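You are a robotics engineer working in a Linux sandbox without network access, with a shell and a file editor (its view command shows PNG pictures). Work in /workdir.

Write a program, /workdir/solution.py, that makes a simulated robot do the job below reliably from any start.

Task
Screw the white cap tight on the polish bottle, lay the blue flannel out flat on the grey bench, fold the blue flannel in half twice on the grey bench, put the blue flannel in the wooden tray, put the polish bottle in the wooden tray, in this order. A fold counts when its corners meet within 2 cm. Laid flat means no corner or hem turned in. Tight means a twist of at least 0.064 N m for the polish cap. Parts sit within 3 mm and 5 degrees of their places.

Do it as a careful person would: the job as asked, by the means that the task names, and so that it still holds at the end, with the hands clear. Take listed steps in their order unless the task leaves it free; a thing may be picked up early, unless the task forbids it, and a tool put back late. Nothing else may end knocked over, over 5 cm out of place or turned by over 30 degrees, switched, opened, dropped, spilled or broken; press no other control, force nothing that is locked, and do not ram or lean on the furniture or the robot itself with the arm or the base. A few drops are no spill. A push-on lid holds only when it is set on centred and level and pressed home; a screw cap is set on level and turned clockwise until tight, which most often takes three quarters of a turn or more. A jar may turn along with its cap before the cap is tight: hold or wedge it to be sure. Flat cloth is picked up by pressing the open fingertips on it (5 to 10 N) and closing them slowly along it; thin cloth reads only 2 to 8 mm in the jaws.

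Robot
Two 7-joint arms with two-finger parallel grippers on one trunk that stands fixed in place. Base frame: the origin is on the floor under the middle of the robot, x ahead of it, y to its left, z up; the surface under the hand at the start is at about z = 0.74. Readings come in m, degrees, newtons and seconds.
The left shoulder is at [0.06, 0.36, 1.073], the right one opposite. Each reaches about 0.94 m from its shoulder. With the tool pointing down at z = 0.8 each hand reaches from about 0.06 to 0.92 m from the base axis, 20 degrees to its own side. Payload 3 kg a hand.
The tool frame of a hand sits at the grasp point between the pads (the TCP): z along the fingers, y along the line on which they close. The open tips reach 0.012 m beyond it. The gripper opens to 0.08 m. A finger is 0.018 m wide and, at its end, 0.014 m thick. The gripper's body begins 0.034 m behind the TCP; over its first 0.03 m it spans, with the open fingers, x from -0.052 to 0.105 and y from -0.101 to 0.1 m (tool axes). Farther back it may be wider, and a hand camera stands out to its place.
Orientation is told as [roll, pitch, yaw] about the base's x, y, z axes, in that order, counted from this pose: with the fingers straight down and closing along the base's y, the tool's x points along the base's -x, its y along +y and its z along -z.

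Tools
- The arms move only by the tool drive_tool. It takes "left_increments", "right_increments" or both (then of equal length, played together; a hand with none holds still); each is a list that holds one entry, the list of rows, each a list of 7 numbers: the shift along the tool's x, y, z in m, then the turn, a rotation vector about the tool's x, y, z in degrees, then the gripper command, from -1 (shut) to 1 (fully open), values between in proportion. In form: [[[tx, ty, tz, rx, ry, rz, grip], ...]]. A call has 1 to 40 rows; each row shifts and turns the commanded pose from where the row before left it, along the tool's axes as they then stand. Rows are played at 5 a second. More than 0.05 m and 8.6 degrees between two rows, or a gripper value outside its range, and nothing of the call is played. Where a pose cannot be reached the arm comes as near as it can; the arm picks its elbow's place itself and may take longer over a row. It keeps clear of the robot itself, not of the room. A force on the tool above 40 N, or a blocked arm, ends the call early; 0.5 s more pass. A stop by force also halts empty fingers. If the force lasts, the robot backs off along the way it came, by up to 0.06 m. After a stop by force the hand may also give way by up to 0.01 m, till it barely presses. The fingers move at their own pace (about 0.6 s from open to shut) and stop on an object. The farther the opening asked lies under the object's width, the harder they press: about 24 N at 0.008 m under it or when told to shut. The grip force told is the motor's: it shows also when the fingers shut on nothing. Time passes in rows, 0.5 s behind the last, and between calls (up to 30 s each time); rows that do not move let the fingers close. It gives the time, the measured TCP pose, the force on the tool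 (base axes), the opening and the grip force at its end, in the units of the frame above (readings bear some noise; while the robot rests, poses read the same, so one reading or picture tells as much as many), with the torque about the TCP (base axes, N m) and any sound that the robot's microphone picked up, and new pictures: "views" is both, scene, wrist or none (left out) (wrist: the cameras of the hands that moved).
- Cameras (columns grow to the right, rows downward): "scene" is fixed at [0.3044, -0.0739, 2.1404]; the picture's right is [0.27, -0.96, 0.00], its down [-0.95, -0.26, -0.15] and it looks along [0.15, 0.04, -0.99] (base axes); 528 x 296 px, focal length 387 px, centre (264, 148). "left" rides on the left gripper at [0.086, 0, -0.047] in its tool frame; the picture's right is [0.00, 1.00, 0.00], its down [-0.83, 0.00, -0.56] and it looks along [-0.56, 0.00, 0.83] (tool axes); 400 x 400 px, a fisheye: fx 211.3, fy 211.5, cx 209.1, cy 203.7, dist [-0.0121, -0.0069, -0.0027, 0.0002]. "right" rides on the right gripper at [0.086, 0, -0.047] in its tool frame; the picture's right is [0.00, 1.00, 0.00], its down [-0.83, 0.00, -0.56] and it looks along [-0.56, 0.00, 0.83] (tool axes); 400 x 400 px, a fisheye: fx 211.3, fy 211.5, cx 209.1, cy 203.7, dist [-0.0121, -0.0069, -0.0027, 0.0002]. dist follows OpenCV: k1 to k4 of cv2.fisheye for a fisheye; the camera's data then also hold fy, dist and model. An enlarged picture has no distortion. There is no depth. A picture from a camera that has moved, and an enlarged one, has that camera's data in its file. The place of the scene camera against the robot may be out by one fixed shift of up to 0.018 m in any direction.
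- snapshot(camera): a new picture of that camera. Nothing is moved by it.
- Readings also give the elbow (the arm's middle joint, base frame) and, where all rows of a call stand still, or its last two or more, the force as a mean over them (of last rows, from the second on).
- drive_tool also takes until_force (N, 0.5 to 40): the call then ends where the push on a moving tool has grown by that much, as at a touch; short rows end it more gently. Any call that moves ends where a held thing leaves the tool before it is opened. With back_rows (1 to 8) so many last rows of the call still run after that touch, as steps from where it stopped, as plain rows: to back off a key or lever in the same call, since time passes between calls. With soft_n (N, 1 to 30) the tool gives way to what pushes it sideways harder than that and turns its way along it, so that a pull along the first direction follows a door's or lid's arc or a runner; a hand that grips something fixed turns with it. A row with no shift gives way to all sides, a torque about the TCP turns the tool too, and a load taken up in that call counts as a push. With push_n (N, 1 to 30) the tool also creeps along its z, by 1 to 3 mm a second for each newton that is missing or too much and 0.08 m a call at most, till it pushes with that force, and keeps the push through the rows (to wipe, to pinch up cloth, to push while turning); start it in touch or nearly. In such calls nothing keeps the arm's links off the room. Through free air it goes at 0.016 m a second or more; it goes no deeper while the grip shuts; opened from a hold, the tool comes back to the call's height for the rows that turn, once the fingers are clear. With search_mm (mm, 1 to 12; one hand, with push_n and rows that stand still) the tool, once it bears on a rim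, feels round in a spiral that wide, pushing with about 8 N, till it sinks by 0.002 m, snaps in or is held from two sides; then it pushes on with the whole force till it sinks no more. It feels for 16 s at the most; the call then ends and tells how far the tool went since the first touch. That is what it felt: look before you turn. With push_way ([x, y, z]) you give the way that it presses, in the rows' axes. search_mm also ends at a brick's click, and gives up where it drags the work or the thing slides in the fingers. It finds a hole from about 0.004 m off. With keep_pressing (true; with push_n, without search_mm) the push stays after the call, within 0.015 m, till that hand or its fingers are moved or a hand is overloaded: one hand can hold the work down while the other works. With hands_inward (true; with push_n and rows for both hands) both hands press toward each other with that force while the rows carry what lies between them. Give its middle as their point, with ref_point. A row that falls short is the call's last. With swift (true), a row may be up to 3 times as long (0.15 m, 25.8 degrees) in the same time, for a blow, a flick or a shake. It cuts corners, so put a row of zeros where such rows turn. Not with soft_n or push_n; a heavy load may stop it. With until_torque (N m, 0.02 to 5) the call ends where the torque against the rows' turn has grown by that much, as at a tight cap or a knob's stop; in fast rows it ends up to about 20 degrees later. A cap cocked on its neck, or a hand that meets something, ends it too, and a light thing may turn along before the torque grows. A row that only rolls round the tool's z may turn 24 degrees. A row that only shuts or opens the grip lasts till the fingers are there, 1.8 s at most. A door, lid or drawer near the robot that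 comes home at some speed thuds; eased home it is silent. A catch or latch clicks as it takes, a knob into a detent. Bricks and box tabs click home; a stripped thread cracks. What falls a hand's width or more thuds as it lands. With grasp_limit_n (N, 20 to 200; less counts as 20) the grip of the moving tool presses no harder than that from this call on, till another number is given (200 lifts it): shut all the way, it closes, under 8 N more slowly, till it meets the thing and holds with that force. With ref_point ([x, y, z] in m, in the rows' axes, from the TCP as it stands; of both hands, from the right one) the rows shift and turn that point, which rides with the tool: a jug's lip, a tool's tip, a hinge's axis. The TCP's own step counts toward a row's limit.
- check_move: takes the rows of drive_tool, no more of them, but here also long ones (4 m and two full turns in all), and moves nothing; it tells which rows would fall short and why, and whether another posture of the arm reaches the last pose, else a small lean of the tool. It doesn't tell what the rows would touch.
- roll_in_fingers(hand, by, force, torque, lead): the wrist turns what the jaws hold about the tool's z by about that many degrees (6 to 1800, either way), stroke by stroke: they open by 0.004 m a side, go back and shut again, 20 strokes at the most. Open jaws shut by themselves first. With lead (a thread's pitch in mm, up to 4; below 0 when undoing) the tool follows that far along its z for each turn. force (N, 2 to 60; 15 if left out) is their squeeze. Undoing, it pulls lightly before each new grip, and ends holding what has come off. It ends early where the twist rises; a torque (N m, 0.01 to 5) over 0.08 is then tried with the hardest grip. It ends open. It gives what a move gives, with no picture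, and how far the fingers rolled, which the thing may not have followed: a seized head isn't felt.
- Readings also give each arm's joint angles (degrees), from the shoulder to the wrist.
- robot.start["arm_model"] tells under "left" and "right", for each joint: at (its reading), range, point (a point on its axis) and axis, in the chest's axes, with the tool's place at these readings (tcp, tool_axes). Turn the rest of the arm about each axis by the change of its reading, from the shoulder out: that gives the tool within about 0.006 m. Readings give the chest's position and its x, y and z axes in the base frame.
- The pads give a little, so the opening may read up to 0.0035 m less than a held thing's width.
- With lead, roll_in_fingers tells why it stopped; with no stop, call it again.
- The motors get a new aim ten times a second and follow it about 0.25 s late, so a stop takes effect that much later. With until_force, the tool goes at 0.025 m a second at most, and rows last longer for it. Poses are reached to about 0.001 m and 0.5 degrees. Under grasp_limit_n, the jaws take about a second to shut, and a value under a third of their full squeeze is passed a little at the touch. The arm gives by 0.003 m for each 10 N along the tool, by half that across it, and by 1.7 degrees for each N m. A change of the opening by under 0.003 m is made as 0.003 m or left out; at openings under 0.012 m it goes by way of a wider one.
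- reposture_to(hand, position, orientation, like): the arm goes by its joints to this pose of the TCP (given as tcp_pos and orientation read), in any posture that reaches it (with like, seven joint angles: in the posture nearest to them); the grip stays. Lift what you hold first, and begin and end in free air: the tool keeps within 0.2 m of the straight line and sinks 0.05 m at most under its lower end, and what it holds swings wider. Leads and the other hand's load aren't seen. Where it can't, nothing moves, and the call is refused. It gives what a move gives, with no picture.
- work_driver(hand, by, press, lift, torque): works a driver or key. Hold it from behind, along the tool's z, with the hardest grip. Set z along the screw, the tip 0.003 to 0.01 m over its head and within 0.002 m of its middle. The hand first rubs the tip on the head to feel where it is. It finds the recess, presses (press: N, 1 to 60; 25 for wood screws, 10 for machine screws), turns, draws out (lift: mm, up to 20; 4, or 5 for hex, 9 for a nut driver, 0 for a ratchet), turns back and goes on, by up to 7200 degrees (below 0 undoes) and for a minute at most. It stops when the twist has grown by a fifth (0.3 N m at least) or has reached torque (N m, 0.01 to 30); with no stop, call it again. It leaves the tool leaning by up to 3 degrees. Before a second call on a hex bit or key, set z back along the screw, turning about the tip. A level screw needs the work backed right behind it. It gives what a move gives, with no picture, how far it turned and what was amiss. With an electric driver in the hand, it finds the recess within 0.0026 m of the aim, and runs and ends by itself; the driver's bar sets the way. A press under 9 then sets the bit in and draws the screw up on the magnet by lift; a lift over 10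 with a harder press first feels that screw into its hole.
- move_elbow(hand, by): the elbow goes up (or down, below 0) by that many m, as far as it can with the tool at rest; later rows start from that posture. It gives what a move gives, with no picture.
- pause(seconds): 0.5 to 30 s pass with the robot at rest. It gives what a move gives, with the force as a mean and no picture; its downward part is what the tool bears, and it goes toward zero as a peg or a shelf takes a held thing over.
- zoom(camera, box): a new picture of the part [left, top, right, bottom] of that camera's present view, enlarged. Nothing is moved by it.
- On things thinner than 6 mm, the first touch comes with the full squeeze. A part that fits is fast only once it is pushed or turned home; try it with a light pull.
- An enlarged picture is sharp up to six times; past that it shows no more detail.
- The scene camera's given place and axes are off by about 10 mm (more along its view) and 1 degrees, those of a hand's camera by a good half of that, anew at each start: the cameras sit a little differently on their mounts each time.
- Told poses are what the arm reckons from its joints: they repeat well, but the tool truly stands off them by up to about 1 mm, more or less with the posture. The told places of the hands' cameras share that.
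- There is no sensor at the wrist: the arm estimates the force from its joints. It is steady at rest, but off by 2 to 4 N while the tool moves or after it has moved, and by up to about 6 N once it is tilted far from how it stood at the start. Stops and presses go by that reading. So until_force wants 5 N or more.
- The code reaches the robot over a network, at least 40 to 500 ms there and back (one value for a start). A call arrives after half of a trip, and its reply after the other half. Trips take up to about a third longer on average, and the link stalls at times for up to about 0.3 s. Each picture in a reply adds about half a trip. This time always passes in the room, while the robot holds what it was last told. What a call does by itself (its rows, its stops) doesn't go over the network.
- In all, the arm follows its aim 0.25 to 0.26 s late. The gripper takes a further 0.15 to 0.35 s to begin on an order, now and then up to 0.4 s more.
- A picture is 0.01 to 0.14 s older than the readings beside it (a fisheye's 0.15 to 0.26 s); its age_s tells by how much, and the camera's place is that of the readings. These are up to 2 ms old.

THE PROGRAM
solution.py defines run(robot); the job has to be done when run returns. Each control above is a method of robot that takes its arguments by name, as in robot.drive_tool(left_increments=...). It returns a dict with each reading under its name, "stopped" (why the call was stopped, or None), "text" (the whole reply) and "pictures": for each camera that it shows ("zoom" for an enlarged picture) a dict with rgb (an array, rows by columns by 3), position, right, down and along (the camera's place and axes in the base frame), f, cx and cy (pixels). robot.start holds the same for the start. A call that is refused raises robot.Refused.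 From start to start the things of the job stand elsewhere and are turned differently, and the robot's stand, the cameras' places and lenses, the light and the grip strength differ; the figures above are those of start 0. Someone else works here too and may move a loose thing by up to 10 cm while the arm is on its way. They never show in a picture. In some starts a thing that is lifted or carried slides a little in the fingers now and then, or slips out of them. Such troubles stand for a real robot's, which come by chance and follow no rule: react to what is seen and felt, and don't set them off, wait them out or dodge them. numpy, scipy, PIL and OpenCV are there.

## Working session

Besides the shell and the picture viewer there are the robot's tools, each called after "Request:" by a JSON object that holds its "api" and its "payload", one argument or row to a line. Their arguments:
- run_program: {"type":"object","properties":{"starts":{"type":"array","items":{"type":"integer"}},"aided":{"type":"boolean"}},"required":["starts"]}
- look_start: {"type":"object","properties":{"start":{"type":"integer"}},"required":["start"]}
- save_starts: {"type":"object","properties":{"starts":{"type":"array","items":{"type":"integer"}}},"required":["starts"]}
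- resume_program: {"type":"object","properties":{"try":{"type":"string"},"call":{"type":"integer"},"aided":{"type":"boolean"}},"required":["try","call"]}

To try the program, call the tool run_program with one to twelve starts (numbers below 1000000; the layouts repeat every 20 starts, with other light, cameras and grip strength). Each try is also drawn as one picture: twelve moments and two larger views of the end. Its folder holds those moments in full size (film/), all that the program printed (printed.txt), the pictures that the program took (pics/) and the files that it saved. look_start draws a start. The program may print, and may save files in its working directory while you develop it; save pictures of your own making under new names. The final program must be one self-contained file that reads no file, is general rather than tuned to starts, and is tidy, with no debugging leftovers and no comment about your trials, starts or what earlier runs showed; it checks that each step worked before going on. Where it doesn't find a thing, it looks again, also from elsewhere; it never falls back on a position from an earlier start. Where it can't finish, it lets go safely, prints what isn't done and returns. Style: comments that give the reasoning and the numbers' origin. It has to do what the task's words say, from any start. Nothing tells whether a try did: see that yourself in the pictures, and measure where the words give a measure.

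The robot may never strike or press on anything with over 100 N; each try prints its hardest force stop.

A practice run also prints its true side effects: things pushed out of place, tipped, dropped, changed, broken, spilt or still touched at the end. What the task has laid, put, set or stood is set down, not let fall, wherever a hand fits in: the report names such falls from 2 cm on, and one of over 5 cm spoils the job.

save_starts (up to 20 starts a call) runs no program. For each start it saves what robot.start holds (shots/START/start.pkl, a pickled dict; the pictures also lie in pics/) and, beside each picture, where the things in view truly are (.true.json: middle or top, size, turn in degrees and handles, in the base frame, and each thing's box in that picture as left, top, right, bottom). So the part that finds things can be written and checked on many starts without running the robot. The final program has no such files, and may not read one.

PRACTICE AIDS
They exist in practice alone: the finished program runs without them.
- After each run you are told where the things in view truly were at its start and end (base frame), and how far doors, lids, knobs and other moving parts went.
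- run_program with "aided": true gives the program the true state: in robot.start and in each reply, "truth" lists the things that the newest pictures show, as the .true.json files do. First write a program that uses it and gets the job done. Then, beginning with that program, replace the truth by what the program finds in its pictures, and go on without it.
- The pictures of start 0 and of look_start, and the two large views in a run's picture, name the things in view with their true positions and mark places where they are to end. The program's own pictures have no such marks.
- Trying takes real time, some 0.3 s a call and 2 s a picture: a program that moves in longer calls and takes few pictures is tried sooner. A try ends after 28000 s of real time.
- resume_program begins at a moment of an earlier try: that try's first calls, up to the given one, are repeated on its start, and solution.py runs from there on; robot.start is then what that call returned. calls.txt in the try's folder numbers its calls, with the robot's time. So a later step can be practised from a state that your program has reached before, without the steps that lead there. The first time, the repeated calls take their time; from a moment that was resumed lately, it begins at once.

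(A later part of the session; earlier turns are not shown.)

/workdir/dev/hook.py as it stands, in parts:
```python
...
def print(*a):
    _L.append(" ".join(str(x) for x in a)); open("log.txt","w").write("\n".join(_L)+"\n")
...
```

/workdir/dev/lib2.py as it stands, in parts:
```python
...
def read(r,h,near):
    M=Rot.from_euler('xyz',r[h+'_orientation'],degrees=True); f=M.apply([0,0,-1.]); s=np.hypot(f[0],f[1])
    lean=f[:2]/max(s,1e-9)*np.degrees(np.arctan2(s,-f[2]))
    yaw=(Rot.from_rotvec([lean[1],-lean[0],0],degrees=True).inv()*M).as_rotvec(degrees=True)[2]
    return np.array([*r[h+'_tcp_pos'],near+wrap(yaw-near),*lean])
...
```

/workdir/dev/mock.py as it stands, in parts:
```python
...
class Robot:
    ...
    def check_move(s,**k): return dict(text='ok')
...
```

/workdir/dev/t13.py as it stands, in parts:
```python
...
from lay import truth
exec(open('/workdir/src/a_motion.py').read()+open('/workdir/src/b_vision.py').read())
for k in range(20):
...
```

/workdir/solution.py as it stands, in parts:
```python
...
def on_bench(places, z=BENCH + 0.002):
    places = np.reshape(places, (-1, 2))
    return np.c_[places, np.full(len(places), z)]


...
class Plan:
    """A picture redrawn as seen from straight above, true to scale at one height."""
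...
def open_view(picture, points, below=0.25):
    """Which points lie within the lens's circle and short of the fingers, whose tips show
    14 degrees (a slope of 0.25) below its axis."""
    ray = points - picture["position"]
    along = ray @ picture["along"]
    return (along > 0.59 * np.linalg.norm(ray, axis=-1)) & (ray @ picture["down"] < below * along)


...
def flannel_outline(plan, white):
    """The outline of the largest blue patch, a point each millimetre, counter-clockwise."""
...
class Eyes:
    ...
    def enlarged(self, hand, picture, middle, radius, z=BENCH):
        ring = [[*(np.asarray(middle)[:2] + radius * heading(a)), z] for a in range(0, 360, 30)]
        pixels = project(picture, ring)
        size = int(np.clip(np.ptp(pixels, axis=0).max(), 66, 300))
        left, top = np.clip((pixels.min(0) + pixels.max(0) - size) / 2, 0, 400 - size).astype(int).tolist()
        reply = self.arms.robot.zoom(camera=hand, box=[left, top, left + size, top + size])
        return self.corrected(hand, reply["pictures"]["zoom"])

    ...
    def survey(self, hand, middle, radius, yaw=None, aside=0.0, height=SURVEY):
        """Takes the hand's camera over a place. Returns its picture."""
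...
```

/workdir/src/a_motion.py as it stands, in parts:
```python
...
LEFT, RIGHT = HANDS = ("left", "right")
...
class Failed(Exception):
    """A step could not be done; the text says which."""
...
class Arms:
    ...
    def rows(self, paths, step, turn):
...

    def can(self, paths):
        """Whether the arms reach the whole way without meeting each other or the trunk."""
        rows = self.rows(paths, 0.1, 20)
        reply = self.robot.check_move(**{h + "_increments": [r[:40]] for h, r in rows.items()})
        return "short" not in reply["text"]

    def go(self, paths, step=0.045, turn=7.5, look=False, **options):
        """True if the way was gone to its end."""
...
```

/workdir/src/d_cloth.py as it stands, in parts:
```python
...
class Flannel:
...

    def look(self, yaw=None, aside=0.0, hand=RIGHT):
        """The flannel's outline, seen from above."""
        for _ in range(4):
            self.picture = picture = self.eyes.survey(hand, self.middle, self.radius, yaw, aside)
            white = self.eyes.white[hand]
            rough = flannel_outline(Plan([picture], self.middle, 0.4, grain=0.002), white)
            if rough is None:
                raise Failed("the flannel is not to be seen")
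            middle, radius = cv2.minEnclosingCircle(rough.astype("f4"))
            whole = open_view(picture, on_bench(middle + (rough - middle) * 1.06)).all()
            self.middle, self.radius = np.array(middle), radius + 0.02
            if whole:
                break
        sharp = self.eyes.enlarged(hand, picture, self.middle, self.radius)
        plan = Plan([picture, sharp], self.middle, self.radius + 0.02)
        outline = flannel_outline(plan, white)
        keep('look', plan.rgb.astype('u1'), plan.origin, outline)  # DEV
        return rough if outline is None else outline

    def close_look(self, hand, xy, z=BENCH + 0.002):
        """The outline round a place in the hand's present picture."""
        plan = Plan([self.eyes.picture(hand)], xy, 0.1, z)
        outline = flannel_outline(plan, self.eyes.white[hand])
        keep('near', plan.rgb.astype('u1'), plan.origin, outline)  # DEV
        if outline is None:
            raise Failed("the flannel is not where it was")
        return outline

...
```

```bash
cd /workdir && sed -n 1010,1420p solution.py
```

```text
        start = dict(arms.pose)
        middle, gap = (start[LEFT] + start[RIGHT])[:2] / 2, (start[LEFT] - start[RIGHT])[:2]
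        yaw = {h: -135 * SIDE[h] + twists[h] for h in HANDS}
        aside = self.off_the_shoulder()
        hang = np.array([max(site.front - 0.02, 0.25), site.left - SHORT / 2 + aside])
        paths = {h: [] for h in HANDS}
        for share, z, lean in [(0, 0.82, 15), (0.15, 0.95, 22), (0.55, 1.08, 22), (1, 1.13, 10)]:
            across = heading(bearing(gap) + min(1, 1.6 * share) * wrap(90 - bearing(gap)))
            apart = np.linalg.norm(gap) + share * max(0, 0.23 - np.linalg.norm(gap))
            for h in HANDS:
                paths[h].append(pose(middle + share * (hang - middle) + SIDE[h] * across * apart / 2, z,
                                     start[h][3] + share * (yaw[h] - start[h][3]),
                                     -SIDE[h] * unit(across + [0, 1.5]) * (lean if share or h == LEFT else 28)))
        arms.must(paths, step=0.035)
        arms.go({RIGHT: [moved(arms.pose[RIGHT], (0, arms.pose[LEFT][1] - 0.345 - arms.pose[RIGHT][1]))]},
                step=0.004, until_force=6)
        self.check_held()
        apart = arms.pose[LEFT][1] - arms.pose[RIGHT][1] - 0.004
        depth = LONG if apart < 0.295 else SHORT
        y = {LEFT: site.left - 0.035, RIGHT: site.left - 0.035 - apart}
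        end = site.front + 0.02 + depth - 0.035
        while reaching(LEFT, pose((end + 0.015, y[LEFT]), 0.755, 0), 17) is None:
            end -= 0.005
        x = hang[0]
        way = [(x, aside, BENCH + depth - 0.03), (x, aside, BENCH + depth - 0.14), (x + 0.08, 0, BENCH + depth - 0.21),
               (end - 0.04, 0, 0.788), (end, 0, 0.777)]
        # close to the trunk the fingers point back, or the elbows would have to fold too far
        paths = {h: [pose((x, y[h] + by), z, yaw[h], (-np.clip((0.35 - x) * 220, 0, 22), 0)) for x, by, z in way]
                 for h in HANDS}
        lean = reaching(LEFT, pose((end + 0.015, y[LEFT]), 0.755, 0), 17)[4:]
        paths[LEFT][-2:] = [moved(q, lean=lean) for q in paths[LEFT][-2:]]
        arms.must(paths, step=0.03)
        self.middle, self.radius = np.array([end - depth / 2 + 0.03, (y[LEFT] + y[RIGHT]) / 2]), 0.27
        self.laid_by = [arms.pose[h][:2] for h in HANDS]
        for hand in HANDS:
            self.unpinch(hand, twists[hand])

    def drag(self, start, by, opening=0.0, push=5):
        """Drags the cloth under the right hand's fingertips. Open, they stand apart across the way."""
        arms = self.arms
        yaw = bearing(outward(RIGHT, start)) if opening == 0 else wrap(2 * bearing(by)) / 2
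        leans = [reaching(RIGHT, pose(xy, BENCH + TIPS, yaw), 35, heading(yaw) if opening else None)
                 for xy in (start, start + by)]
        if any(lean is None for lean in leans):
            raise Failed("a part of the flannel is out of reach")
        q = pose(start, 0.768, yaw, max((r[4:] for r in leans), key=np.linalg.norm))
        arms.must({RIGHT: [(arms.raised(RIGHT), opening), moved(q, z=CLEAR)]}, turn=QUICK)
        self.press(RIGHT, q)
        arms.go({RIGHT: [None, moved(arms.pose[RIGHT], by)]}, step=0.008 if opening else 0.005, push_n=push)
        arms.must({RIGHT: [moved(arms.pose[RIGHT], z=HOVER)]})

    def draw_off_tray(self, outline, corner):
        """Drags the cloth next to a corner to the right, till a pinch there would clear the tray's rim."""
        tray = self.site.tray
        inner = outline + 0.012 * leftward((np.roll(outline, -5, 0) - np.roll(outline, 5, 0)).T / 0.01).T
        inner = inner[tray.outside(inner) > 0.025]
        if len(inner) == 0:
            raise Failed("the flannel lies in the tray too soon")
        over = tray.local(corner.tip + INSET * corner.way)[1] + TRAY[1] / 2
        self.drag(inner[np.linalg.norm(inner - corner.tip, axis=1).argmin()], -min(over + 0.07, 0.15) * tray.across)

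    def draw_out(self, sheet):
        """Pulls out a wrinkle by the corner that lies farthest short of its place."""
        sides = np.roll(sheet.corners, -1, 0) - sheet.corners
        missing = np.maximum([SHORT, LONG, SHORT, LONG] - np.linalg.norm(sides, axis=1), 0)
        stretched = sides * (missing / np.linalg.norm(sides, axis=1))[:, None]
        out = np.array([unit(corner - sheet.middle) for corner in sheet.corners])
        pulls = np.roll(stretched, 1, 0) - stretched + sheet.gaps[:, None] * out
        k = np.argmax(np.linalg.norm(pulls, axis=1) * [0.5, 0.5, 1, 1])
        start = sheet.corners[k] - (0.016 + sheet.gaps[k]) * out[k]
        self.drag(start, 1.2 * pulls[k])

    def draw_on(self, outline, by):
        """Slides the flannel farther onto the bench by its far hem, with the fingers clear of the tray."""
        far = outline[outline[:, 0] > outline[:, 0].max() - 0.04]
        y = min(far[:, 1].mean(), self.site.left - 0.06)
        start = edge_along(outline, np.array([self.site.front + 0.02, y]), np.array([1.0, 0])) - [0.022, 0]
        self.drag(start, np.array([by, 0]), 0.08 * (np.ptp(far[:, 1]) > 0.15), 7)
        self.laid_by = [xy + [by, 0] for xy in self.laid_by]

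    def spread(self, tries=18):
        """Lays the flannel flat with its long sides pointing away. Returns it as a Sheet."""
        front = self.site.front
        mended, tried, brought, drawn = 0, [], None, False
        for _ in range(tries):
            outline = self.look()
            sheet = Sheet(outline)
            # a corner that has only slid inward keeps its point; one that is turned in is cut off straight
            tucked = np.any((sheet.gaps > 0.011) & (sheet.points > 148)) or sheet.gaps.max() > 0.03
            slack = np.array([LONG - sheet.length, SHORT - sheet.width])
            whole = not tucked and -0.012 < slack.min() and slack.max() < 0.035 and sheet.dent < 0.015
            # pinching leaves a corner up to 0.012 m short of its place; a wrinkle shortens a side by more than 0.01
            flat = whole and max(slack.max(), sheet.dent) < 0.01 and sheet.gaps.max() < (0.018 if mended else 0.014)
            overhangs = self.laid_by and not drawn and outline[:, 0].min() < front + 0.012
            short_of = front + 0.015 + LONG - sheet.corners[2:, 0].min() if abs(slack[1]) < 0.02 else 0.06
            try:
                if overhangs and short_of > 0.008:
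                    drawn = True
                    self.draw_on(outline, min(short_of + 0.005, 0.22))
                elif flat:
                    return sheet
                elif whole and mended < 2:
                    mended += 1
                    self.draw_out(sheet)
                else:
                    a, b = self.choose_pair(outline, tried, brought)
                    handy = in_reach(LEFT, pose(a.tip + (INSET + SPAN / 2) * a.way, 0.752, 0))
                    crowded = [c for c in (a, b) if self.site.tray.outside(c.tip + INSET * c.way) < 0.022]
                    tried += [a.tip, b.tip]
                    if crowded:
                        self.draw_off_tray(outline, crowded[0])
                        tried = tried[:-2]
                    elif handy and (brought or a.tip[1] > b.tip[1] - 0.1):
                        mended, brought, drawn = 0, None, False
                        self.hang_and_lay(self.take_pair(a, b))
                        tried = []
                    else:
                        brought = self.bring_near(a, b), b.tip
                        tried = tried[:-2]
            except Failed as trouble:
                print("Setback:", trouble)
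                brought = None
                self.let_go()
                self.site.look_at_tray()
        raise Failed("the flannel is not laid flat")

    # ------------------------------------------------------------ folding

    def measure(self, sheet):
        """Two more looks, one from beside the last and one turned round, tell how the camera
        is tilted and turned on its mount, and so the corners' places to about a millimetre."""
        yaw = self.arms.pose[RIGHT][3]
        views = [(self.picture, sheet.corners)]
        to_body = np.sign(heading(yaw + 90) @ (SHOULDER[RIGHT][:2] + [0.45, 0] - sheet.middle))
        turned = yaw + 180 * np.sign(middle_yaw(RIGHT, sheet.middle) - yaw)
        for yaw, aside in ((yaw, 0.17 * to_body), (turned, 0)):
            corners = Sheet(self.look(yaw, aside)).corners
            views.append((self.picture, corners))
        error, corners, _ = fit_mount(self.eyes.pads[RIGHT], views)
        self.eyes.error[RIGHT] = error
        sheet.place(corners)

    def carry(self, stages, step):
        """Takes both hands through the stages, and checks that they still hold the flannel."""
        paths = {h: [reaching(h, stage[h]) for stage in stages] for h in HANDS}
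        if any(q is None for path in paths.values() for q in path):
            raise Failed("the fold is out of reach")
        self.arms.must({h: [kept_over(q, 0.004 + (RIM if h == LEFT else BENCH)) for q in path]
                        for h, path in paths.items()}, step=step, turn=6, look=True)
        self.check_held()

    def gather(self, grasp, span, push):
        """Sets the hands' fingertips down, and shuts them slowly while they press on the cloth."""
        arms = self.arms
        arms.must({h: [(moved(grasp[h], up=0.04), span), moved(grasp[h], up=0.013)] for h in grasp})
        for hand in grasp:
            arms.go({hand: [moved(grasp[hand], up=-0.004)]}, step=0.002, until_force=5)
        self.shut(grasp, push)

    def shut(self, hands, push):
        """Cloth that gives way between the tips can end such a call early, so it is taken up again."""
        arms = self.arms
        for _ in range(3):
            shares = np.linspace(1, 0, 2 + int(max(arms.width[h] for h in hands) / 0.005))
            paths = {h: [None] + [(None, k * arms.width[h]) for k in shares] + [None] * 2 for h in hands}
            if arms.go(paths, push_n=push):
                break

    def fold_once(self, sheet):
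        """Pinches up the middle line at both hems, lifts it till the halves hang together, and
        draws them onto the bench over its front edge, which combs both plies taut."""
        arms, site = self.arms, self.site
        near_left, near_right, far_right, far_left = sheet.corners
        ends = {LEFT: near_left + unit(far_left - near_left) * LONG / 2,
                RIGHT: near_right + unit(far_right - near_right) * LONG / 2}
        left = unit(ends[LEFT] - ends[RIGHT])

        def grasp_at(hand, xy):
            q = pose(xy - SIDE[hand] * left * 0.016, BENCH + TIPS, bearing(left) - 180 * (hand == LEFT))
            # up to 11 degrees of lean keep the left camera over the tray's rim
            return reaching(hand, q, 11, -left) if hand == LEFT else q

        # a flannel that lies too far for the left hand is first slid nearer
        nearer = next((d for d in np.arange(0, 0.11, 0.01)
                       if grasp_at(LEFT, ends[LEFT] - d * sheet.ahead) is not None), 0)
        if nearer:
            start = (near_left + near_right) / 2 + (nearer + 0.025) * sheet.ahead
            self.drag(start, -(nearer + 0.01) * sheet.ahead, 0.08)
            shifts = Sheet(self.look()).corners[:1:-1] - [far_left, far_right]
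            ends = {h: ends[h] + shift for h, shift in zip(HANDS, shifts)}
            left = unit(ends[LEFT] - ends[RIGHT])
        grasp = {h: grasp_at(h, ends[h]) for h in HANDS}
        if grasp[LEFT] is None:
            raise Failed("the flannel lies out of the left hand's reach")
        arms.must({h: [(moved(grasp[h], z=0.95), 0.052)] for h in HANDS}, turn=QUICK)
        for hand in HANDS:
            arms.unwind(hand)
        self.gather(grasp, 0.052, 10)     # firmly: if one tip slides, the pinch is off the middle line
        start = dict(arms.pose)
        apart = np.linalg.norm((start[LEFT] - start[RIGHT])[:2])
        y = {LEFT: site.left - 0.03, RIGHT: site.left - 0.03 - apart}
        top, hang, end = BENCH + LONG / 2 + 0.03, max(site.front - 0.025, 0.24), site.front + LONG / 2 + 0.01
        self.carry([{h: moved(start[h], z=0.775) for h in HANDS}], 0.025)
        aside = self.off_the_shoulder()
        way = [(start[LEFT][0], 0, top), ((start[LEFT][0] + hang) / 2, aside, top), (hang, aside, top),
               (hang, 0, 0.82), (site.front + 0.02, 0, 0.78), (site.front + 0.08, 0, 0.765), (end, 0, 0.765)]
        self.carry([{h: moved(start[h], z=top) for h in HANDS}]
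                   + [{h: pose((x, y[h] + by), z, -90 * SIDE[h]) for h in HANDS} for x, by, z in way], 0.02)
        arms.must({h: [(None, 0.03)] * 3 + [moved(arms.pose[h], z=CLEAR)] for h in HANDS})
        self.middle, self.radius = np.array([end - LONG / 4, y[LEFT] - apart / 2]), 0.21

    def slide(self, sheet, middle, turn):
        """Slides and turns the folded flannel under the open fingertips: the plies grip each
        other better than the bench, so they move as one."""
        arms, site = self.arms, self.site
        # the fingertips stand apart along the longer side, with the wrist in the middle of its range
        easiest = middle_yaw(RIGHT, sheet.middle) - turn / 2
        yaw = easiest + wrap(2 * (bearing(sheet.ahead) + 90 * (sheet.length > sheet.width) - easiest)) / 2
        if not (yaw_fits(RIGHT, sheet.middle, yaw) and yaw_fits(RIGHT, middle, yaw + turn)):
            yaw = easiest
        q = pose(sheet.middle, 0.77, yaw)
        arms.park(LEFT)
        arms.must({RIGHT: [(arms.raised(RIGHT), 0.08), moved(q, z=CLEAR)]}, turn=QUICK)
        self.press(RIGHT, q)
        here = arms.pose[RIGHT]
        # it turns where its corners stay clear of the tray and on the bench
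        radius = np.hypot(sheet.length, sheet.width) / 2
        free = np.array([max(here[0], site.front + radius), min(here[1], site.left - radius)])
        path = [pose(free, here[2], yaw), pose(free, here[2], yaw + turn)] if abs(turn) > 20 else []
        arms.go({RIGHT: [None] + path + [pose(middle, here[2], yaw + turn)]}, step=0.01, turn=5, push_n=4)
        self.middle, self.spine = arms.pose[RIGHT][:2], self.spine + arms.pose[RIGHT][3] - here[3]
        arms.must({RIGHT: [moved(arms.pose[RIGHT], z=CLEAR)]})

    def square_corner(self, hand, guess, a, b):
        """Where two edges meet in the hand's picture; a and b point inward along them."""
        outline = self.close_look(hand, guess, BENCH + 0.003)
        near = outline[np.linalg.norm(outline - guess, axis=1) < 0.09]
        if len(near) == 0:
            raise Failed("a corner of the flannel is not to be seen")
        inside = near[(near @ (a + b)).argmin()] + 0.03 * (a + b)
        return edge_along(outline, inside, -a) + edge_along(outline, inside, -b) - inside

    def fold_again(self, sheet):
        """Sweeps up one end of both plies and lays it on the other. The first fold leaves the plies
        a few millimetres askew, to the side that the twill tells, and the outer ply of this fold loses
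        about 0.014 m on its way round. So the end at which the lower ply stands out is the one to take."""
        arms, ahead = self.arms, sheet.ahead
        weave = Plan([self.eyes.enlarged(RIGHT, self.picture, sheet.middle, 0.07)], sheet.middle, 0.07)
        usual, mirrored = (twill(weave, unit(ahead + side * sheet.left)) for side in (1, -1))
        side = -1 if mirrored > usual + 0.0012 else 1       # the ribs give about 0.004, grain up to 0.0008
        way, (target, corner) = side * sheet.left, sheet.corners[:2][::side]
        span, yaw = 0.044, bearing(ahead)
        held = span - 0.005
        q = pose(corner + (held - span / 2) * way + 0.08 * ahead, 0.87, yaw, 3 * way)
        arms.must({RIGHT: [(moved(arms.pose[RIGHT], z=CLEAR), span), q]}, look=True)
        outline = self.close_look(RIGHT, q[:2] - 0.04 * ahead, BENCH + 0.003)
        inside = q[:2] + 0.02 * way
        edge = edge_along(outline, inside - 0.02 * ahead, -way) + 0.02 * ahead
        inset = (inside - edge_along(outline, inside, -ahead)) @ ahead
        self.gather({RIGHT: moved(q, edge + (held - span / 2) * way - q[:2], z=BENCH + TIPS)}, span, 7)
        if arms.width[RIGHT] < 4 * LAYER:
            self.stroke(RIGHT, np.zeros(2), span, 5)
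            raise Failed("not both plies are in the jaws")
        radius, lifted = SHORT / 2 - held, arms.pose[RIGHT][:2]

        def carry(base, sense, angles):
            arms.must({RIGHT: [pose(base + sense * radius * (1 - np.cos(a)) * way,
                                    max(0.775, BENCH + TIPS + 0.9 * radius * np.sin(a)), yaw)
                               for a in np.radians(angles)]}, step=0.018, look=True)
            self.check_held([RIGHT])

        carry(lifted, 1, [0, 30, 60, 90])
        target = target - span / 2 * way        # the sweep has drawn the flannel along
        for angles in ([70, 45], [25, 0]):
            target = self.square_corner(RIGHT, target, -way, ahead)
            carry(target + (inset - 0.001) * ahead - (held + 0.007) * way, -1, angles)
        arms.must({RIGHT: [(None, 0.08)] * 4})
        self.middle, self.radius, self.spine = target - SHORT / 4 * way + LONG / 4 * ahead, 0.15, yaw
        # The corner on the first fold is stiff and stays curled up: it is brushed over.
        start = pose(target + 0.178 * ahead - 0.11 * way, 0.768, yaw)
        arms.must({RIGHT: [moved(arms.pose[RIGHT], z=0.82), moved(start, z=0.82), (None, 0.0), start]})
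        arms.must({RIGHT: [moved(start, 0.12 * way)]}, step=0.012)
        self.uncurl(target, -way, ahead)

    def uncurl(self, corner, along_hem, along_side):
        """The sweep leaves the upper corners curled up. Half a pinch on them, made and undone,
        bends them the other way."""
        arms = self.arms
        yaw = middle_yaw(RIGHT, corner)
        yaw += wrap(2 * (bearing(along_side) - yaw)) / 2
        q = pose(corner + 0.028 * along_hem + 0.014 * along_side, HOVER, yaw)
        arms.must({RIGHT: [(moved(arms.pose[RIGHT], z=HOVER), 0.03), q]}, look=True, turn=QUICK)
        q = moved(q, self.square_corner(RIGHT, corner, along_hem, along_side) - corner, z=0.775)
        # close to the shoulder the hand leans across the jaws' line, so that both fingertips bear
        leaned = reaching(RIGHT, moved(q, z=BENCH + TIPS), 22, -along_side)
        self.press(RIGHT, q if leaned is None else moved(q, lean=leaned[4:]))
        for opening in (0.016, 0.034):
            self.stroke(RIGHT, np.zeros(2), opening, 5)
        arms.must({RIGHT: [moved(arms.pose[RIGHT], z=HOVER)]})

    def measures(self, sheet, length, width, gap):
        """Whether the sheet is a clean rectangle with these sides. Plies that lie askew
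        leave a gap at a corner, of half the distance between their own corners."""
        off = np.array([sheet.length, sheet.width]) - (length, width)
        return np.all((-0.016 < off) & (off < 0.014)) and sheet.gaps.max() < gap and sheet.dent < 0.015

    def attempt(self, step, sheet, before, after):
        """Does a step, and again while it has left the flannel as it was. Returns the new Sheet."""
        for _ in range(3):
            done = True
            try:
                step(sheet)
            except Failed as trouble:
                print("Setback:", trouble)
                done = False
                self.let_go()
            sheet = Sheet(self.look())
            if done and self.measures(sheet, *after):
                return sheet
            if not self.measures(sheet, *before):
                break
        raise Failed("a fold of the flannel has not come out even")

    def fold(self, sheet):
        """Folds the flat flannel twice. Returns it as a Sheet."""
        self.measure(sheet)
        self.laid_by = []
        flat, once, twice = (LONG, SHORT, 0.02), (LONG / 2, SHORT, 0.013), (LONG / 2, SHORT / 2, 0.02)
        sheet = self.attempt(self.fold_once, sheet, flat, once)
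        return self.attempt(self.fold_again, sheet, once, twice)

    def spread_and_fold(self):
        """A fold that comes out uneven is undone by laying the flannel out anew."""
        for _ in range(3):
            sheet = self.spread()
            try:
                return self.fold(sheet)
            except Failed as trouble:
                print("Setback:", trouble)
                self.let_go()
        raise Failed("the flannel's folds do not come out even")

    # ------------------------------------------------------------ into the tray

    def scoop(self, hand, edge, out, yaw, again):
        """Sweeps up the edge of all four plies; `out` points away from the flannel. The outer finger
        runs along the bench, while the inner one stands still and pins the plies, so that none shifts.
        They arch up double, so four layers in the jaws may be the upper two plies alone. Swept `again`,
        they stand up single along their crease, and four layers are all of them."""
        arms = self.arms

        def at(opening, z):
            # the inner fingertip stands higher than the outer one by the pressed plies' thickness
            rise = 0.002 + 0.0008 * opening / SCOOP + 0.0005 * again
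            tilt = min(5, np.degrees(np.arcsin(rise / (opening + 0.014))))
            return pose(edge + (opening / 2 - SCOOPED) * out, z, yaw, -tilt * out)

        def sweep(last, push):
            openings = np.linspace(arms.width[hand], last, 2 + int(abs(arms.width[hand] - last) / 0.004))
            path = [(at(w, arms.pose[hand][2]), w) for w in openings]
            return arms.go({hand: [None] * 2 + path + [None] * 2}, push_n=push)

        arms.must({hand: [(arms.raised(hand, 0.93), SCOOP), at(SCOOP, 0.93), at(SCOOP, 0.82)]}, turn=QUICK, look=True)
        edge = edge_along(self.close_look(hand, edge, BENCH + 0.005), edge - 0.04 * out, out)
        self.press(hand, at(SCOOP, 0.77))
        for _ in range(3):
            if sweep(0, 15):
                break
        arms.must({hand: [moved(arms.pose[hand], up=0.02, lean=(0, 0))]})
        if arms.width[hand] < (3 if again else 5) * LAYER:
            self.press(hand, at(0, 0.77))
            sweep(SCOOP, 5)
            raise Failed("not all plies are in the jaws")

    def draw_in(self, sheet, along, again):
        """Scoops up the side of the first fold, which faces the tray, and draws the flannel over the rim by it."""
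        arms, tray = self.arms, self.site.tray
        edge = edge_along(sheet.outline, sheet.middle, sheet.left)
        # 0.006 m past the middle, so that the trailing corners do not stay on the rim
        end = pose(tray.at(along, LONG / 4 + 0.006 - SCOOPED), 0.776, bearing(tray.along))
        reached = in_reach(RIGHT, pose(edge, BENCH + TIPS, 0)) and reaching(RIGHT, end, 15) is not None
        hand = RIGHT if reached else LEFT
        arms.park(OTHER[hand])
        self.scoop(hand, edge, sheet.left, bearing(sheet.ahead), again)
        # Lower, the rim would hold the bottom ply back; higher, the plies would hang free and fan out.
        arc = [moved(end, -short * tray.across, z=z)
               for short, z in ((0.185, 0.87), (0.11, 0.865), (0.04, 0.83), (0.01, 0.80))]
        arms.must({hand: [moved(arms.pose[hand], 0.01 * sheet.left, z=0.82), *arc, end, None]}, step=0.012)
        self.middle = tray.at(along, 0)
        self.check_held([hand])
        arms.must({hand: [(None, SCOOP)] * 4 + [moved(end, z=CLEAR)]}, step=0.015)

    def into_tray(self, sheet):
        """Lays the folded flannel across the tray's near end. Returns its outline there."""
        site = self.site
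        site.look_at_tray()
        along = SHORT / 4 + 0.025 - TRAY[0] / 2
        for attempt in range(6):
            tray = site.tray
            self.spine += wrap(4 * (bearing(sheet.ahead) - self.spine)) / 4
            turn = wrap(bearing(tray.across) - self.spine)
            try:
                if tray.outside(sheet.middle) < -0.06:      # only a hem is left on the rim
                    self.slide(sheet, tray.at(along, 0), np.clip(turn, -20, 20))
                else:
                    beside = tray.at(along, -TRAY[1] / 2 - 0.05 - LONG / 4)
                    amiss = abs(turn) > 5 or np.linalg.norm(sheet.middle - beside) > 0.015
                    if amiss and tray.outside(sheet.outline).min() > -0.015:
                        self.slide(sheet, beside, turn)
                        sheet = Sheet(self.look())
                    self.draw_in(sheet, along, again=attempt > 0)
```

```bash
cd /workdir && sed -n 1420,1841p solution.py
```

```text
                    self.draw_in(sheet, along, again=attempt > 0)
            except Failed as trouble:
                print("Setback:", trouble)
                self.let_go()
            site.look_at_tray()
            sheet = Sheet(self.look(hand=handier(self.middle)))
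            # drawn at the bench's height, a hem that stands up by the rim shows up to 0.01 m too far out
            if site.tray.outside(sheet.outline).max() < 0.01:
                return sheet.outline
        raise Failed("the flannel does not lie in the tray")


# ---------------------------------------------------------------- the bottle

CAP_GRIP = 0.015                # TCP over the ground for taking the cap: the tips stay 0.003 m off it
SEATED = NECK + 0.005           # TCP height when the cap so held sits on the thread; it screws down 0.005 m
BODY_GRIP = 0.079               # TCP over the bottle's foot: the pads under its shoulder, the palm over its cap
SIDE_GRIP = 0.072               # the same for a fallen bottle: a level hand clears the tray's rim by 0.008 m
EYE = 0.045                     # TCP over the cap and over the neck for a last look: the same, so errors cancel


class Bottle:
    def __init__(self, arms, eyes, site, flannel):
        self.arms, self.eyes, self.site, self.flannel = arms, eyes, site, flannel
        self.xy = self.cap = self.lie = self.way = None
        self.capped, self.pushes = False, 0
        self.mistaken = []      # spots that looked like the cap from afar, but not from close by
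        for hand, picture in site.pictures.items():
            view = picture, eyes.white[hand], np.array([site.front + 0.14, site.tray.middle[1]]), 0.33
            self.xy = self.bottle_in(*view) if self.xy is None else self.xy
            self.cap = self.cap_in(*view) if self.cap is None else self.cap

    def ground(self, xy):
        return FLOOR if self.site.tray.outside(xy) < 0 else BENCH

    # Each finder takes a picture and the square to search in it, and returns a place or None.

    def bottle_in(self, picture, white, middle, half):
        return next((xy for capped in (self.capped, not self.capped)
                     for xy in find_bottles(picture, white, middle, half, capped, self.ground(middle))), None)

    def fallen_in(self, picture, white, middle, half):
        """Also notes the way to its cap."""
        xy, self.way = find_fallen(picture, white, middle, half, self.site.front) or (None, None)
        return xy

    def cap_in(self, picture, white, middle, half):
        """Also notes how the cap lies."""
        caps = [cap for cap in find_caps(picture, white, middle, half) if cap.xy[0] > self.site.front
                and all(np.linalg.norm(cap.xy - xy) > 0.02 for xy in self.mistaken)]
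        self.lie = min(caps, key=lambda cap: abs(cap.sides[1] - 2 * CAP_RADIUS), default=None)
        return self.lie and self.lie.xy

    def cap_top_in(self, picture, white, middle, _):
        tops = white_discs(picture, white, middle, 0.03, self.ground(middle) + CAP_HEIGHT, CAP_RADIUS)
        return tops[0] if tops else None

    def search(self, finder, guess):
        """Looks from above where a thing was last, then all along the bench's front and into the tray."""
        site = self.site
        places = [np.array([site.front + x, site.tray.middle[1] + y])
                  for x, y in ((0.12, 0), (0.12, -0.2), (0.12, 0.2), (0.12, -0.4), (0.36, 0), (0.36, -0.3))]
        if guess is not None:
            places = [guess] + sorted(places, key=lambda xy: np.linalg.norm(xy - guess))
        for xy in places:
            hand = handier(xy)
            picture = self.eyes.survey(hand, xy, 0.12, 0, height=1.04)
            found = finder(picture, self.eyes.white[hand], xy, 0.2)
            if found is not None:
                return found
        return None

    def look_down(self, hand, finder, xy, yaw):
        """A thing's place as seen from straight above it, or None."""
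        for _ in range(3):
            picture = self.eyes.survey(hand, xy, 0, yaw, height=0.93)
            seen = finder(picture, self.eyes.white[hand], xy, 0.075)
            if seen is None or np.linalg.norm(seen - xy) < 0.015:
                break
            xy = seen
        return seen

    def home_in(self, hand, finder, q):
        """Brings the hand to pose q and then right over the thing that it sees there, which may
        have been moved meanwhile. Returns the thing's place, or None."""
        arms = self.arms
        arms.must({hand: [arms.raised(hand), moved(q, z=max(CLEAR, q[2]))]}, turn=QUICK)
        for _ in range(4):
            arms.must({hand: [q]}, look=True, **({"until_force": 8} if q[2] < CLEAR else {}))
            picture, white = self.eyes.picture(hand), self.eyes.white[hand]
            xy = finder(picture, white, q[:2], 0.06)
            if xy is None or np.linalg.norm(xy - q[:2]) < 0.005:
                return xy
            q = moved(q, xy - q[:2])
        return None

    def look_at(self, hand):
        seen = self.look_down(hand, self.bottle_in, self.xy, bearing(outward(hand, self.xy)))
        if seen is None:
            raise Failed("the bottle is not where it was")
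        self.xy = seen

    def find(self, finder):
        """Searches for the bottle, and makes sure from straight above. Returns its place, or None."""
        xy = self.search(finder, self.xy)
        if xy is not None:
            self.xy = xy
            xy = self.look_down(handier(xy), finder, xy, 0)
        return xy

    def release(self, hand, opening):
        """Takes the load off, since the arm would spring down by as much as it gives, and opens."""
        arms = self.arms
        push = max(0, arms.reply[hand + "_contact_force"][2])
        arms.go({hand: [moved(arms.pose[hand], up=0.0003 * push), None]})
        arms.go({hand: [(None, opening)]})

    def check_width(self, hand, width):
        if not 0.86 < self.arms.width[hand] / width < 1.06:
            raise Failed("the jaws do not hold what they should")

    def free_yaw(self, hand, xy):
        """The yaw at which the gripper keeps off the bottle and its fingers off the tray's rim."""
        def cost(yaw):
            ahead, aside = (self.xy - xy) @ np.c_[heading(yaw), heading(yaw + 90)]
            body = min(max(abs(ahead) - 0.035, abs(aside) - 0.1), max(abs(ahead + 0.03) - 0.08, abs(aside) - 0.035))
            rim = np.abs(self.site.tray.outside(xy + np.outer([-0.03, 0.03], heading(yaw + 90)))).min()
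            return max(0, 0.045 - body) + max(0, 0.018 - rim) + abs(yaw - straight) * 1e-5

        straight = bearing(outward(hand, xy))
        return min((straight + off for off in range(-180, 181, 10) if yaw_fits(hand, xy, straight + off)), key=cost)

    def find_cap(self):
        """Looks straight down on the cap. Returns the hand that does so."""
        self.mistaken = []
        for _ in range(7):
            if self.cap is not None:
                hand = handier(self.cap, self.xy)
                seen = self.look_down(hand, self.cap_in, self.cap, self.free_yaw(hand, self.cap))
                if seen is not None:
                    self.cap = seen
                    return hand
                self.mistaken.append(self.cap)
            self.cap = self.search(self.cap_in, self.xy if self.cap is None else self.cap)
            if self.cap is None and self.pushes < 2:
                self.pushes, self.mistaken = self.pushes + 1, []
                self.flannel.push_aside()
            elif self.cap is None:
                break
        self.capped = True      # the bottle is the one place left to try
        raise Failed("the cap is not to be seen")

    def grip_cap(self, hand, q):
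        arms = self.arms
        arms.must({hand: [moved(q, up=0.025)]})
        arms.must({hand: [q]}, step=0.005, until_force=6)
        arms.must({hand: [(None, 0.0)]})

    def put_cap(self, hand, lean):
        """Sets the cap down in the tray, where it cannot roll off and the hand has room to lean."""
        arms, tray = self.arms, self.site.tray
        self.cap = tray.at(-0.045, 0)
        q = pose(self.cap, FLOOR + 0.017 + lean * 0.00008, bearing(tray.along) - 180 * SIDE[hand], lean * tray.along)
        over = moved(q, z=CLEAR, lean=(0, 0))
        arms.must({hand: [moved(arms.pose[hand], z=CLEAR), over, moved(q, up=0.02)]}, turn=QUICK)
        arms.go({hand: [q]}, step=0.004, until_force=6)
        arms.must({hand: [(None, arms.width[hand] + 0.01)] * 4})
        arms.must({hand: [moved(q, up=0.04), over]}, turn=QUICK)

    def tip_over(self, hand):
        """Tips a cap that lies on its side or open end up onto its next face, which takes up to 62
        degrees. The gripper's body lets the hand lean 22 toward its camera and 50 away from it."""
        arms, tray, axis = self.arms, self.site.tray, self.lie.axis
        q = pose(self.cap, self.ground(self.cap) + CAP_GRIP, self.free_yaw(hand, self.cap))
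        if np.linalg.norm(self.cap - tray.at(-0.045, 0)) < 0.05:
            back = bearing(tray.along) - 180 * SIDE[hand]
            yaw = back if axis is None else back + wrap(2 * (axis - back)) / 2
            yaw = yaw if yaw_fits(hand, q, yaw) else yaw + 180 * SIDE[hand]
            q = moved(q, up=0.002, yaw=yaw, lean=22 * heading(yaw))
        arms.must({hand: [(moved(q, z=CLEAR), 0.046)]}, turn=QUICK)
        self.grip_cap(hand, q)
        if arms.width[hand] < CAP_HEIGHT - 0.004:
            raise Failed("the cap is not in the jaws")
        self.put_cap(hand, 50)

    def take_cap(self):
        """Returns the hand that holds it, open end down."""
        arms = self.arms
        for _ in range(8):
            hand = self.find_cap()
            if np.linalg.norm(self.cap - self.xy) < 0.085:      # the gripper's body would meet the bottle
                self.move(max(map(self.before_tray, (-0.09, 0.11)), key=lambda xy: np.linalg.norm(xy - self.cap)))
            elif self.lie.upright:
                break
            else:
                self.tip_over(hand)
        else:
            raise Failed("the cap does not stand upright")
        yaw, ground = self.free_yaw(hand, self.cap), self.ground(self.cap)
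        arms.must({hand: [(None, 0.046)]})
        xy = self.home_in(hand, self.cap_top_in, pose(self.cap, ground + CAP_HEIGHT + EYE, yaw))
        if xy is None:
            raise Failed("the cap is not where it was")
        self.grip_cap(hand, pose(xy, ground + CAP_GRIP, yaw))
        self.check_width(hand, 2 * CAP_RADIUS)
        arms.must({hand: [pose(xy, NECK + EYE, yaw)]}, step=0.03)
        self.cap = xy
        return hand

    def set_cap(self, hand):
        """The cap clears the neck by 0.001 m; where it bears on the rim, it is tried farther and
        farther aside, on a lattice whose points leave no more than that between them."""
        arms = self.arms
        # the wrist stays as it was over the cap, so that the arm's own errors cancel too
        twist = arms.pose[hand][3] - bearing(outward(hand, self.cap))
        lattice = sorted(((i + j % 2 / 2, 0.87 * j) for i in range(-2, 3) for j in range(-2, 3)),
                         key=lambda p: np.hypot(p[0], 1.1 * p[1]))[:19]
        for _ in range(3):
            yaw = bearing(outward(hand, self.xy)) + twist
            xy = self.home_in(hand, self.bottle_in, pose(self.xy, NECK + EYE, yaw))
            self.check_width(hand, 2 * CAP_RADIUS)
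            if xy is None:
                picture = self.eyes.survey(hand, self.xy, 0.12, height=1.04)
                xy = self.bottle_in(picture, self.eyes.white[hand], self.xy, 0.2)
                self.xy = self.xy if xy is None else xy
                continue
            for ahead, aside in 0.0018 * np.array(lattice):
                self.xy = xy + ahead * heading(yaw) + aside * heading(yaw + 90)
                q = pose(self.xy, SEATED + 0.013, yaw)
                arms.must({hand: [arms.raised(hand, q[2]), moved(q, up=0.002), q]}, step=0.01)
                touched = not arms.go({hand: [moved(q, up=-0.019)]}, step=0.002, until_force=5)
                self.check_width(hand, 2 * CAP_RADIUS)
                if not touched:
                    break
                if arms.pose[hand][2] < SEATED + 0.003:
                    self.capped = True
                    return
            arms.must({hand: [moved(arms.pose[hand], z=NECK + EYE)]})
        self.put_cap(hand, 0)
        raise Failed("the cap does not go on the bottle's neck")

    def turn_cap(self, hand):
        """Turns the cap clockwise while pressing the bottle onto the bench. It takes a turn and a half
        to its stop; then the bottle turns along, against a friction of 26 N x 0.3 x 0.014 m = 0.11 N m."""
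        arms = self.arms
        yaw = middle_yaw(hand, self.xy) + 150       # from here the wrist has 290 degrees
        strokes = [(12, 290), (12, 270), (20, 150), (26, 45)]
        if arms.opening[hand] == 0:
            strokes.insert(0, (12, np.clip(arms.pose[hand][3] - yaw + 290, 8, 120)))
        for push, angle in strokes:
            if arms.opening[hand] > 0:
                arms.must({hand: [pose(self.xy, max(arms.pose[hand][2], SEATED - 0.002), arms.pose[hand][3])]})
                arms.must({hand: [moved(arms.pose[hand], yaw=yaw)]}, turn=20)
                arms.must({hand: [pose(self.xy, SEATED - 0.003, yaw), (None, 0.0)]})
            self.check_width(hand, 2 * CAP_RADIUS)
            here = arms.pose[hand]
            arms.must({hand: [None] * int(push / 4) + [moved(here, yaw=here[3] - angle)]},
                      turn=min(20, angle / 8), push_n=push)
            self.xy = arms.pose[hand][:2]
            self.release(hand, 0.04)

    def cap_height(self, hand):
        """Feels how far the top stands over that of a cap that is screwed down; a bare neck gives -0.005."""
        arms = self.arms
        self.look_at(hand)
        q = pose(self.xy, CAPPED + TIPS + 0.015, arms.pose[hand][3])
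        arms.must({hand: [(moved(q, up=0.02), 0.0), q, None]})
        arms.go({hand: [moved(q, up=-0.025)]}, step=0.002, until_force=5)
        height = arms.pose[hand][2] - TIPS - CAPPED
        arms.must({hand: [q, (None, 0.04)]})
        return height

    def let_go(self):
        """Sets down what a hand still holds, and lifts both hands clear."""
        arms = self.arms
        arms.go({h: [None] * 2 for h in HANDS})     # jaws that have lost their hold take a moment to shut
        for hand in HANDS:
            if arms.opening[hand] < 0.002 and arms.width[hand] > 0.01:
                arms.go({hand: [moved(arms.pose[hand], z=BENCH + CAP_GRIP)]}, until_force=5)
                self.release(hand, min(0.08, arms.width[hand] + 0.02))
            if arms.pose[hand][2] < CLEAR:
                arms.go({hand: [moved(arms.pose[hand], z=CLEAR + 0.02)]})

    def close(self):
        """Screws the cap on tight."""
        lost = self.xy is None
        for _ in range(10):
            try:
                if lost and self.find(self.bottle_in) is None:
                    raise Failed("the bottle is not to be seen")
                if self.capped:
                    hand = handier(self.xy)
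                    self.capped = self.cap_height(hand) > -0.0025
                if not self.capped:
                    hand = self.take_cap()
                    self.set_cap(hand)
                self.turn_cap(hand)
                if abs(self.cap_height(hand)) < 0.0017:
                    return
            except Failed as trouble:
                print("Setback:", trouble)
                self.let_go()
                lost = True
        raise Failed("the cap is not screwed on")

    def grip_bottle(self, hand, q):
        arms = self.arms
        arms.go({hand: [q]}, until_force=6)
        if arms.pose[hand][2] > q[2] + 0.006:
            raise Failed("the hand cannot get round the bottle")
        arms.must({hand: [(None, 0.0)]})
        self.check_width(hand, 2 * BOTTLE_RADIUS)

    def set_down(self, hand, q):
        """The bottle may have slid in the jaws, so its foot is felt for."""
        self.xy = q[:2]
        self.arms.go({hand: [moved(q, up=-0.008)]}, step=0.003, until_force=5)
        self.release(hand, 0.07)

    def carry(self, hand, spot):
        arms = self.arms
        # it is taken with the lean that the far end of its way needs, so that it stays upright
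        far = max(self.xy, spot, key=lambda xy: np.linalg.norm(xy - SHOULDER[hand][:2]))
        q = reaching(hand, pose(far, BENCH + BODY_GRIP, bearing(outward(hand, far))), 25)
        if q is None:
            raise Failed("the bottle's place is out of reach")
        start, end = (moved(q, xy - far, z=self.ground(xy) + BODY_GRIP) for xy in (self.xy, spot))
        arms.must({hand: [(moved(start, z=CAPPED + EYE), 0.07), moved(start, z=CAPPED + 0.03)]})
        self.grip_bottle(hand, start)
        over = RIM + BODY_GRIP + 0.017
        arms.must({hand: [moved(start, z=over), moved(end, z=over), moved(end, up=0.02)]}, step=0.01)
        self.set_down(hand, end)

    def stand_up(self):
        """Takes a fallen bottle by its side and stands it in the tray's far half, where the hand has room
        to lean by 72 degrees. The other 18 it leans as it takes it; an end on the rim counts for 12."""
        arms, tray = self.arms, self.site.tray
        xy = self.find(self.fallen_in)
        if xy is None:
            raise Failed("the bottle is not to be seen")
        foot, middle, top = tray.outside(xy + np.outer([-0.054, 0, 0.054], self.way)) < 0
        lean = (12 * (int(top != middle) - int(foot != middle)) - 18) * self.way
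        z = self.ground(xy) + BOTTLE_RADIUS + 0.02 * (top != middle) + 0.006 * (foot != middle)
        xy, spot = xy + (SIDE_GRIP - 0.054) * self.way, tray.at(0.09, 0)
        # the camera points to the cap, so that it ends on top
        grips = {h: pose(xy, z, unwrapped(bearing(-self.way), middle_yaw(h, xy)), lean) for h in HANDS}
        first = handier(xy, spot)
        hand = max((first, OTHER[first]), key=lambda h: (yaw_fits(h, xy, grips[h][3], 40), in_reach(h, grips[h])))
        # it leans aslant to the forearm, since the wrist does not bend backward
        start, aslant = grips[hand], bearing(outward(hand, spot)) + 50 * SIDE[hand]
        end = pose(spot, FLOOR + SIDE_GRIP, aslant - 180 * SIDE[hand], 72 * heading(aslant))
        arms.park(OTHER[hand])
        arms.must({hand: [(moved(start, z=0.93), 0.06), moved(start, up=0.045)]}, turn=QUICK)
        self.grip_bottle(hand, start)
        over = moved(end, z=CLEAR)
        arms.must({hand: [moved(start, z=CLEAR), moved(over, lean=(0, 0)), over, moved(end, up=0.02)]}, step=0.015)
        self.set_down(hand, end)
        arms.must({hand: [moved(over, up=0.03), moved(over, up=0.05, lean=(0, 0))]})

    def move(self, spot):
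        """Stands the bottle on a spot."""
        lost = False
        for _ in range(8):
            try:
                if lost and self.find(self.bottle_in) is None:
                    self.stand_up()
                lost, hand = False, handier(self.xy, spot)
                self.look_at(hand)
                if np.linalg.norm(self.xy - spot) < 0.012:
                    return
                self.carry(hand, spot)
            except Failed as trouble:
                print("Setback:", trouble)
                self.let_go()
                lost = True
        raise Failed("the bottle could not be moved")

    def before_tray(self, across):
        """A spot on the free strip between the tray and the bench's edge."""
        near = self.site.tray.at(-TRAY[0] / 2, across)
        return np.array([(self.site.front + near[0]) / 2, near[1]])

    def stand_aside(self):
        """The left gripper needs 0.19 m beside the flannel."""
        if self.xy[1] < self.site.left + 0.19:
            self.move(np.maximum(self.before_tray(0.085), (0, self.site.left + 0.22)))

    def into_tray(self, outline):
        """Stands it between the flannel, whose outline is given, and the tray's far end."""
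        self.site.look_at_tray()
        tray = self.site.tray
        last = TRAY[0] / 2 - 0.005 - BOTTLE_RADIUS
        first = min(last, tray.local(outline)[:, 0].max() + BOTTLE_RADIUS)
        self.move(tray.at(min(first + 0.025, (first + last) / 2), 0.05))


# ---------------------------------------------------------------- the job

def run(robot):
    arms = Arms(robot)
    eyes = Eyes(arms)
    undone = ["screw the cap on", "lay the flannel flat", "fold the flannel twice",
              "put the flannel in the tray", "put the bottle in the tray"]
    try:
        site = Site(eyes)
        flannel = Flannel(arms, eyes, site)
        bottle = Bottle(arms, eyes, site, flannel)
        bottle.close()
        del undone[0]
        bottle.stand_aside()
        sheet = flannel.spread_and_fold()
        del undone[:2]
        outline = flannel.into_tray(sheet)
        del undone[0]
        bottle.into_tray(outline)
        print("Done.")
    except (Failed, robot.Refused) as trouble:
        print(f"Stopped: {trouble}. Not done: {'; '.join(undone)}.")
    # every step sets down what it holds before it gives up, so the hands are empty here
    for hand in HANDS:
        with suppress(Blocked):
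            arms.go({hand: [arms.raised(hand, 0.95), (None, 0.08)]})
```

```bash
cd /workdir && (for s in 1067 1073 1079; do timeout 400 python3 dev/mock.py $s > /tmp/mock_$s.txt 2>&1 & done; wait; tail -n 12 /tmp/mock_1067.txt /tmp/mock_1073.txt /tmp/mock_1079.txt)
```

```text
==> /tmp/mock_1067.txt <==
Done.
1067 t=416


==> /tmp/mock_1073.txt <==
Done.
1073 t=368


==> /tmp/mock_1079.txt <==
Done.
1079 t=408
```

```bash
cd /workdir && python3 - <<'E'
import re
p='src/d_cloth.py'; s=open(p).read()
i=s.index('    def look(self'); j=s.index('    def close_look')
print(s[i:j])
p='src/a_motion.py'; s=open(p).read()
i=s.index('    def can(self'); j=s.index('    def go(')
print(s[i:j])
E
cat src/f_job.py; cat dev/final.sh
```

```text
    def look(self, yaw=None, aside=0.0, hand=RIGHT):
        """The flannel's outline, seen from above."""
        for _ in range(4):
            self.picture = picture = self.eyes.survey(hand, self.middle, self.radius, yaw, aside)
            white = self.eyes.white[hand]
            rough = flannel_outline(Plan([picture], self.middle, 0.4, grain=0.002), white)
            if rough is None:
                raise Failed("the flannel is not to be seen")
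            middle, radius = cv2.minEnclosingCircle(rough.astype("f4"))
            whole = open_view(picture, on_bench(middle + (rough - middle) * 1.06)).all()
            self.middle, self.radius = np.array(middle), radius + 0.02
            if whole:
                break
        sharp = self.eyes.enlarged(hand, picture, self.middle, self.radius)
        plan = Plan([picture, sharp], self.middle, self.radius + 0.02)
        outline = flannel_outline(plan, white)
        keep('look', plan.rgb.astype('u1'), plan.origin, outline)  # DEV
        return rough if outline is None else outline


    def can(self, paths):
        """Whether the arms reach the whole way without meeting each other or the trunk."""
        rows = self.rows(paths, 0.1, 20)
        reply = self.robot.check_move(**{h + "_increments": [r[:40]] for h, r in rows.items()})
        return "short" not in reply["text"]




# ---------------------------------------------------------------- the job

def run(robot):
    arms = Arms(robot)
    eyes = Eyes(arms)
    undone = ["screw the cap on", "lay the flannel flat", "fold the flannel twice",
              "put the flannel in the tray", "put the bottle in the tray"]
    try:
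        site = Site(eyes)
        print('cal', {h: _r(1000 * e, 1) for h, e in eyes.error.items()}, eyes.white, 'site', site.front, site.left, _r(site.tray.middle), bearing(site.tray.along))  # DEV
        flannel = Flannel(arms, eyes, site)
        bottle = Bottle(arms, eyes, site, flannel)
        bottle.close()
        del undone[0]
        bottle.stand_aside()
        sheet = flannel.spread_and_fold()
        del undone[:2]
        outline = flannel.into_tray(sheet)
        del undone[0]
        bottle.into_tray(outline)
        print("Done.")
    except (Failed, robot.Refused) as trouble:
        print(f"Stopped: {trouble}. Not done: {'; '.join(undone)}.")
    # every step sets down what it holds before it gives up, so the hands are empty here
    for hand in HANDS:
        with suppress(Blocked):
            arms.go({hand: [arms.raised(hand, 0.95), (None, 0.08)]})
cd /workdir; cat src/*.py | grep -v '# DEV$' > solution.py; python3 -c "import ast;ast.parse(open('solution.py').read())"; python3 dev/names.py solution.py x; awk 'length>120{print FNR": "length}' solution.py
```

```bash
cd /workdir && python3 - <<'E'
p='src/d_cloth.py'; s=open(p).read()
old=s[s.index('    def look(self'):s.index('        sharp = self.eyes.enlarged(hand, picture, self.middle, self.radius)')]
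new='''    def look(self, yaw=None, aside=0.0, hand=RIGHT):
        """The flannel's outline, seen from above. Where it does not show, it is looked for along the bench."""
        site, white = self.site, self.eyes.white[hand]
        elsewhere = [np.array([site.front + 0.23, site.left + y]) for y in (0.1, -0.4, -0.2)]
        for _ in range(4):
            self.picture = picture = self.eyes.survey(hand, self.middle, self.radius, yaw, aside)
            rough = flannel_outline(Plan([picture], self.middle, 0.4, grain=0.002), white)
            if rough is None:
                self.middle, self.radius = elsewhere.pop() if elsewhere else self.middle, 0.2
                continue
            middle, radius = cv2.minEnclosingCircle(rough.astype("f4"))
            whole = open_view(picture, on_bench(middle + (rough - middle) * 1.06)).all()
            self.middle, self.radius = np.array(middle), radius + 0.02
            if whole:
                break
        if rough is None:
            raise Failed("the flannel is not to be seen")
'''
s=s.replace(old,new); open(p,'w').write(s)
p='src/a_motion.py'; s=open(p).read()
old='''        reply = self.robot.check_move(**{h + "_increments": [r[:40]] for h, r in rows.items()})
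        return "short" not in reply["text"]
'''
new='''        try:
            reply = self.robot.check_move(**{h + "_increments": [r[:40]] for h, r in rows.items()})
        except self.robot.Refused:
            return False
        return "short" not in reply["text"]
'''
assert old in s
s=s.replace(old,new); open(p,'w').write(s)
E
sh dev/final.sh; (for s in 1067 1072 1076 1080; do timeout 400 python3 dev/mock.py $s > /tmp/mock_$s.txt 2>&1 & done; wait; tail -n 6 /tmp/mock_1067.txt /tmp/mock_1072.txt /tmp/mock_1076.txt /tmp/mock_1080.txt); cp -r src dev/src_102; cp solution.py dev/solution_102.py
```

```text
unused run
==> /tmp/mock_1067.txt <==
Done.
1067 t=416


==> /tmp/mock_1072.txt <==
Done.
1072 t=419

==> /tmp/mock_1076.txt <==
Stopped: the flannel is not laid flat. Not done: lay the flannel flat; fold the flannel twice; put the flannel in the tray; put the bottle in the tray.
1076 t=481

==> /tmp/mock_1080.txt <==
Done.
1080 t=383
```

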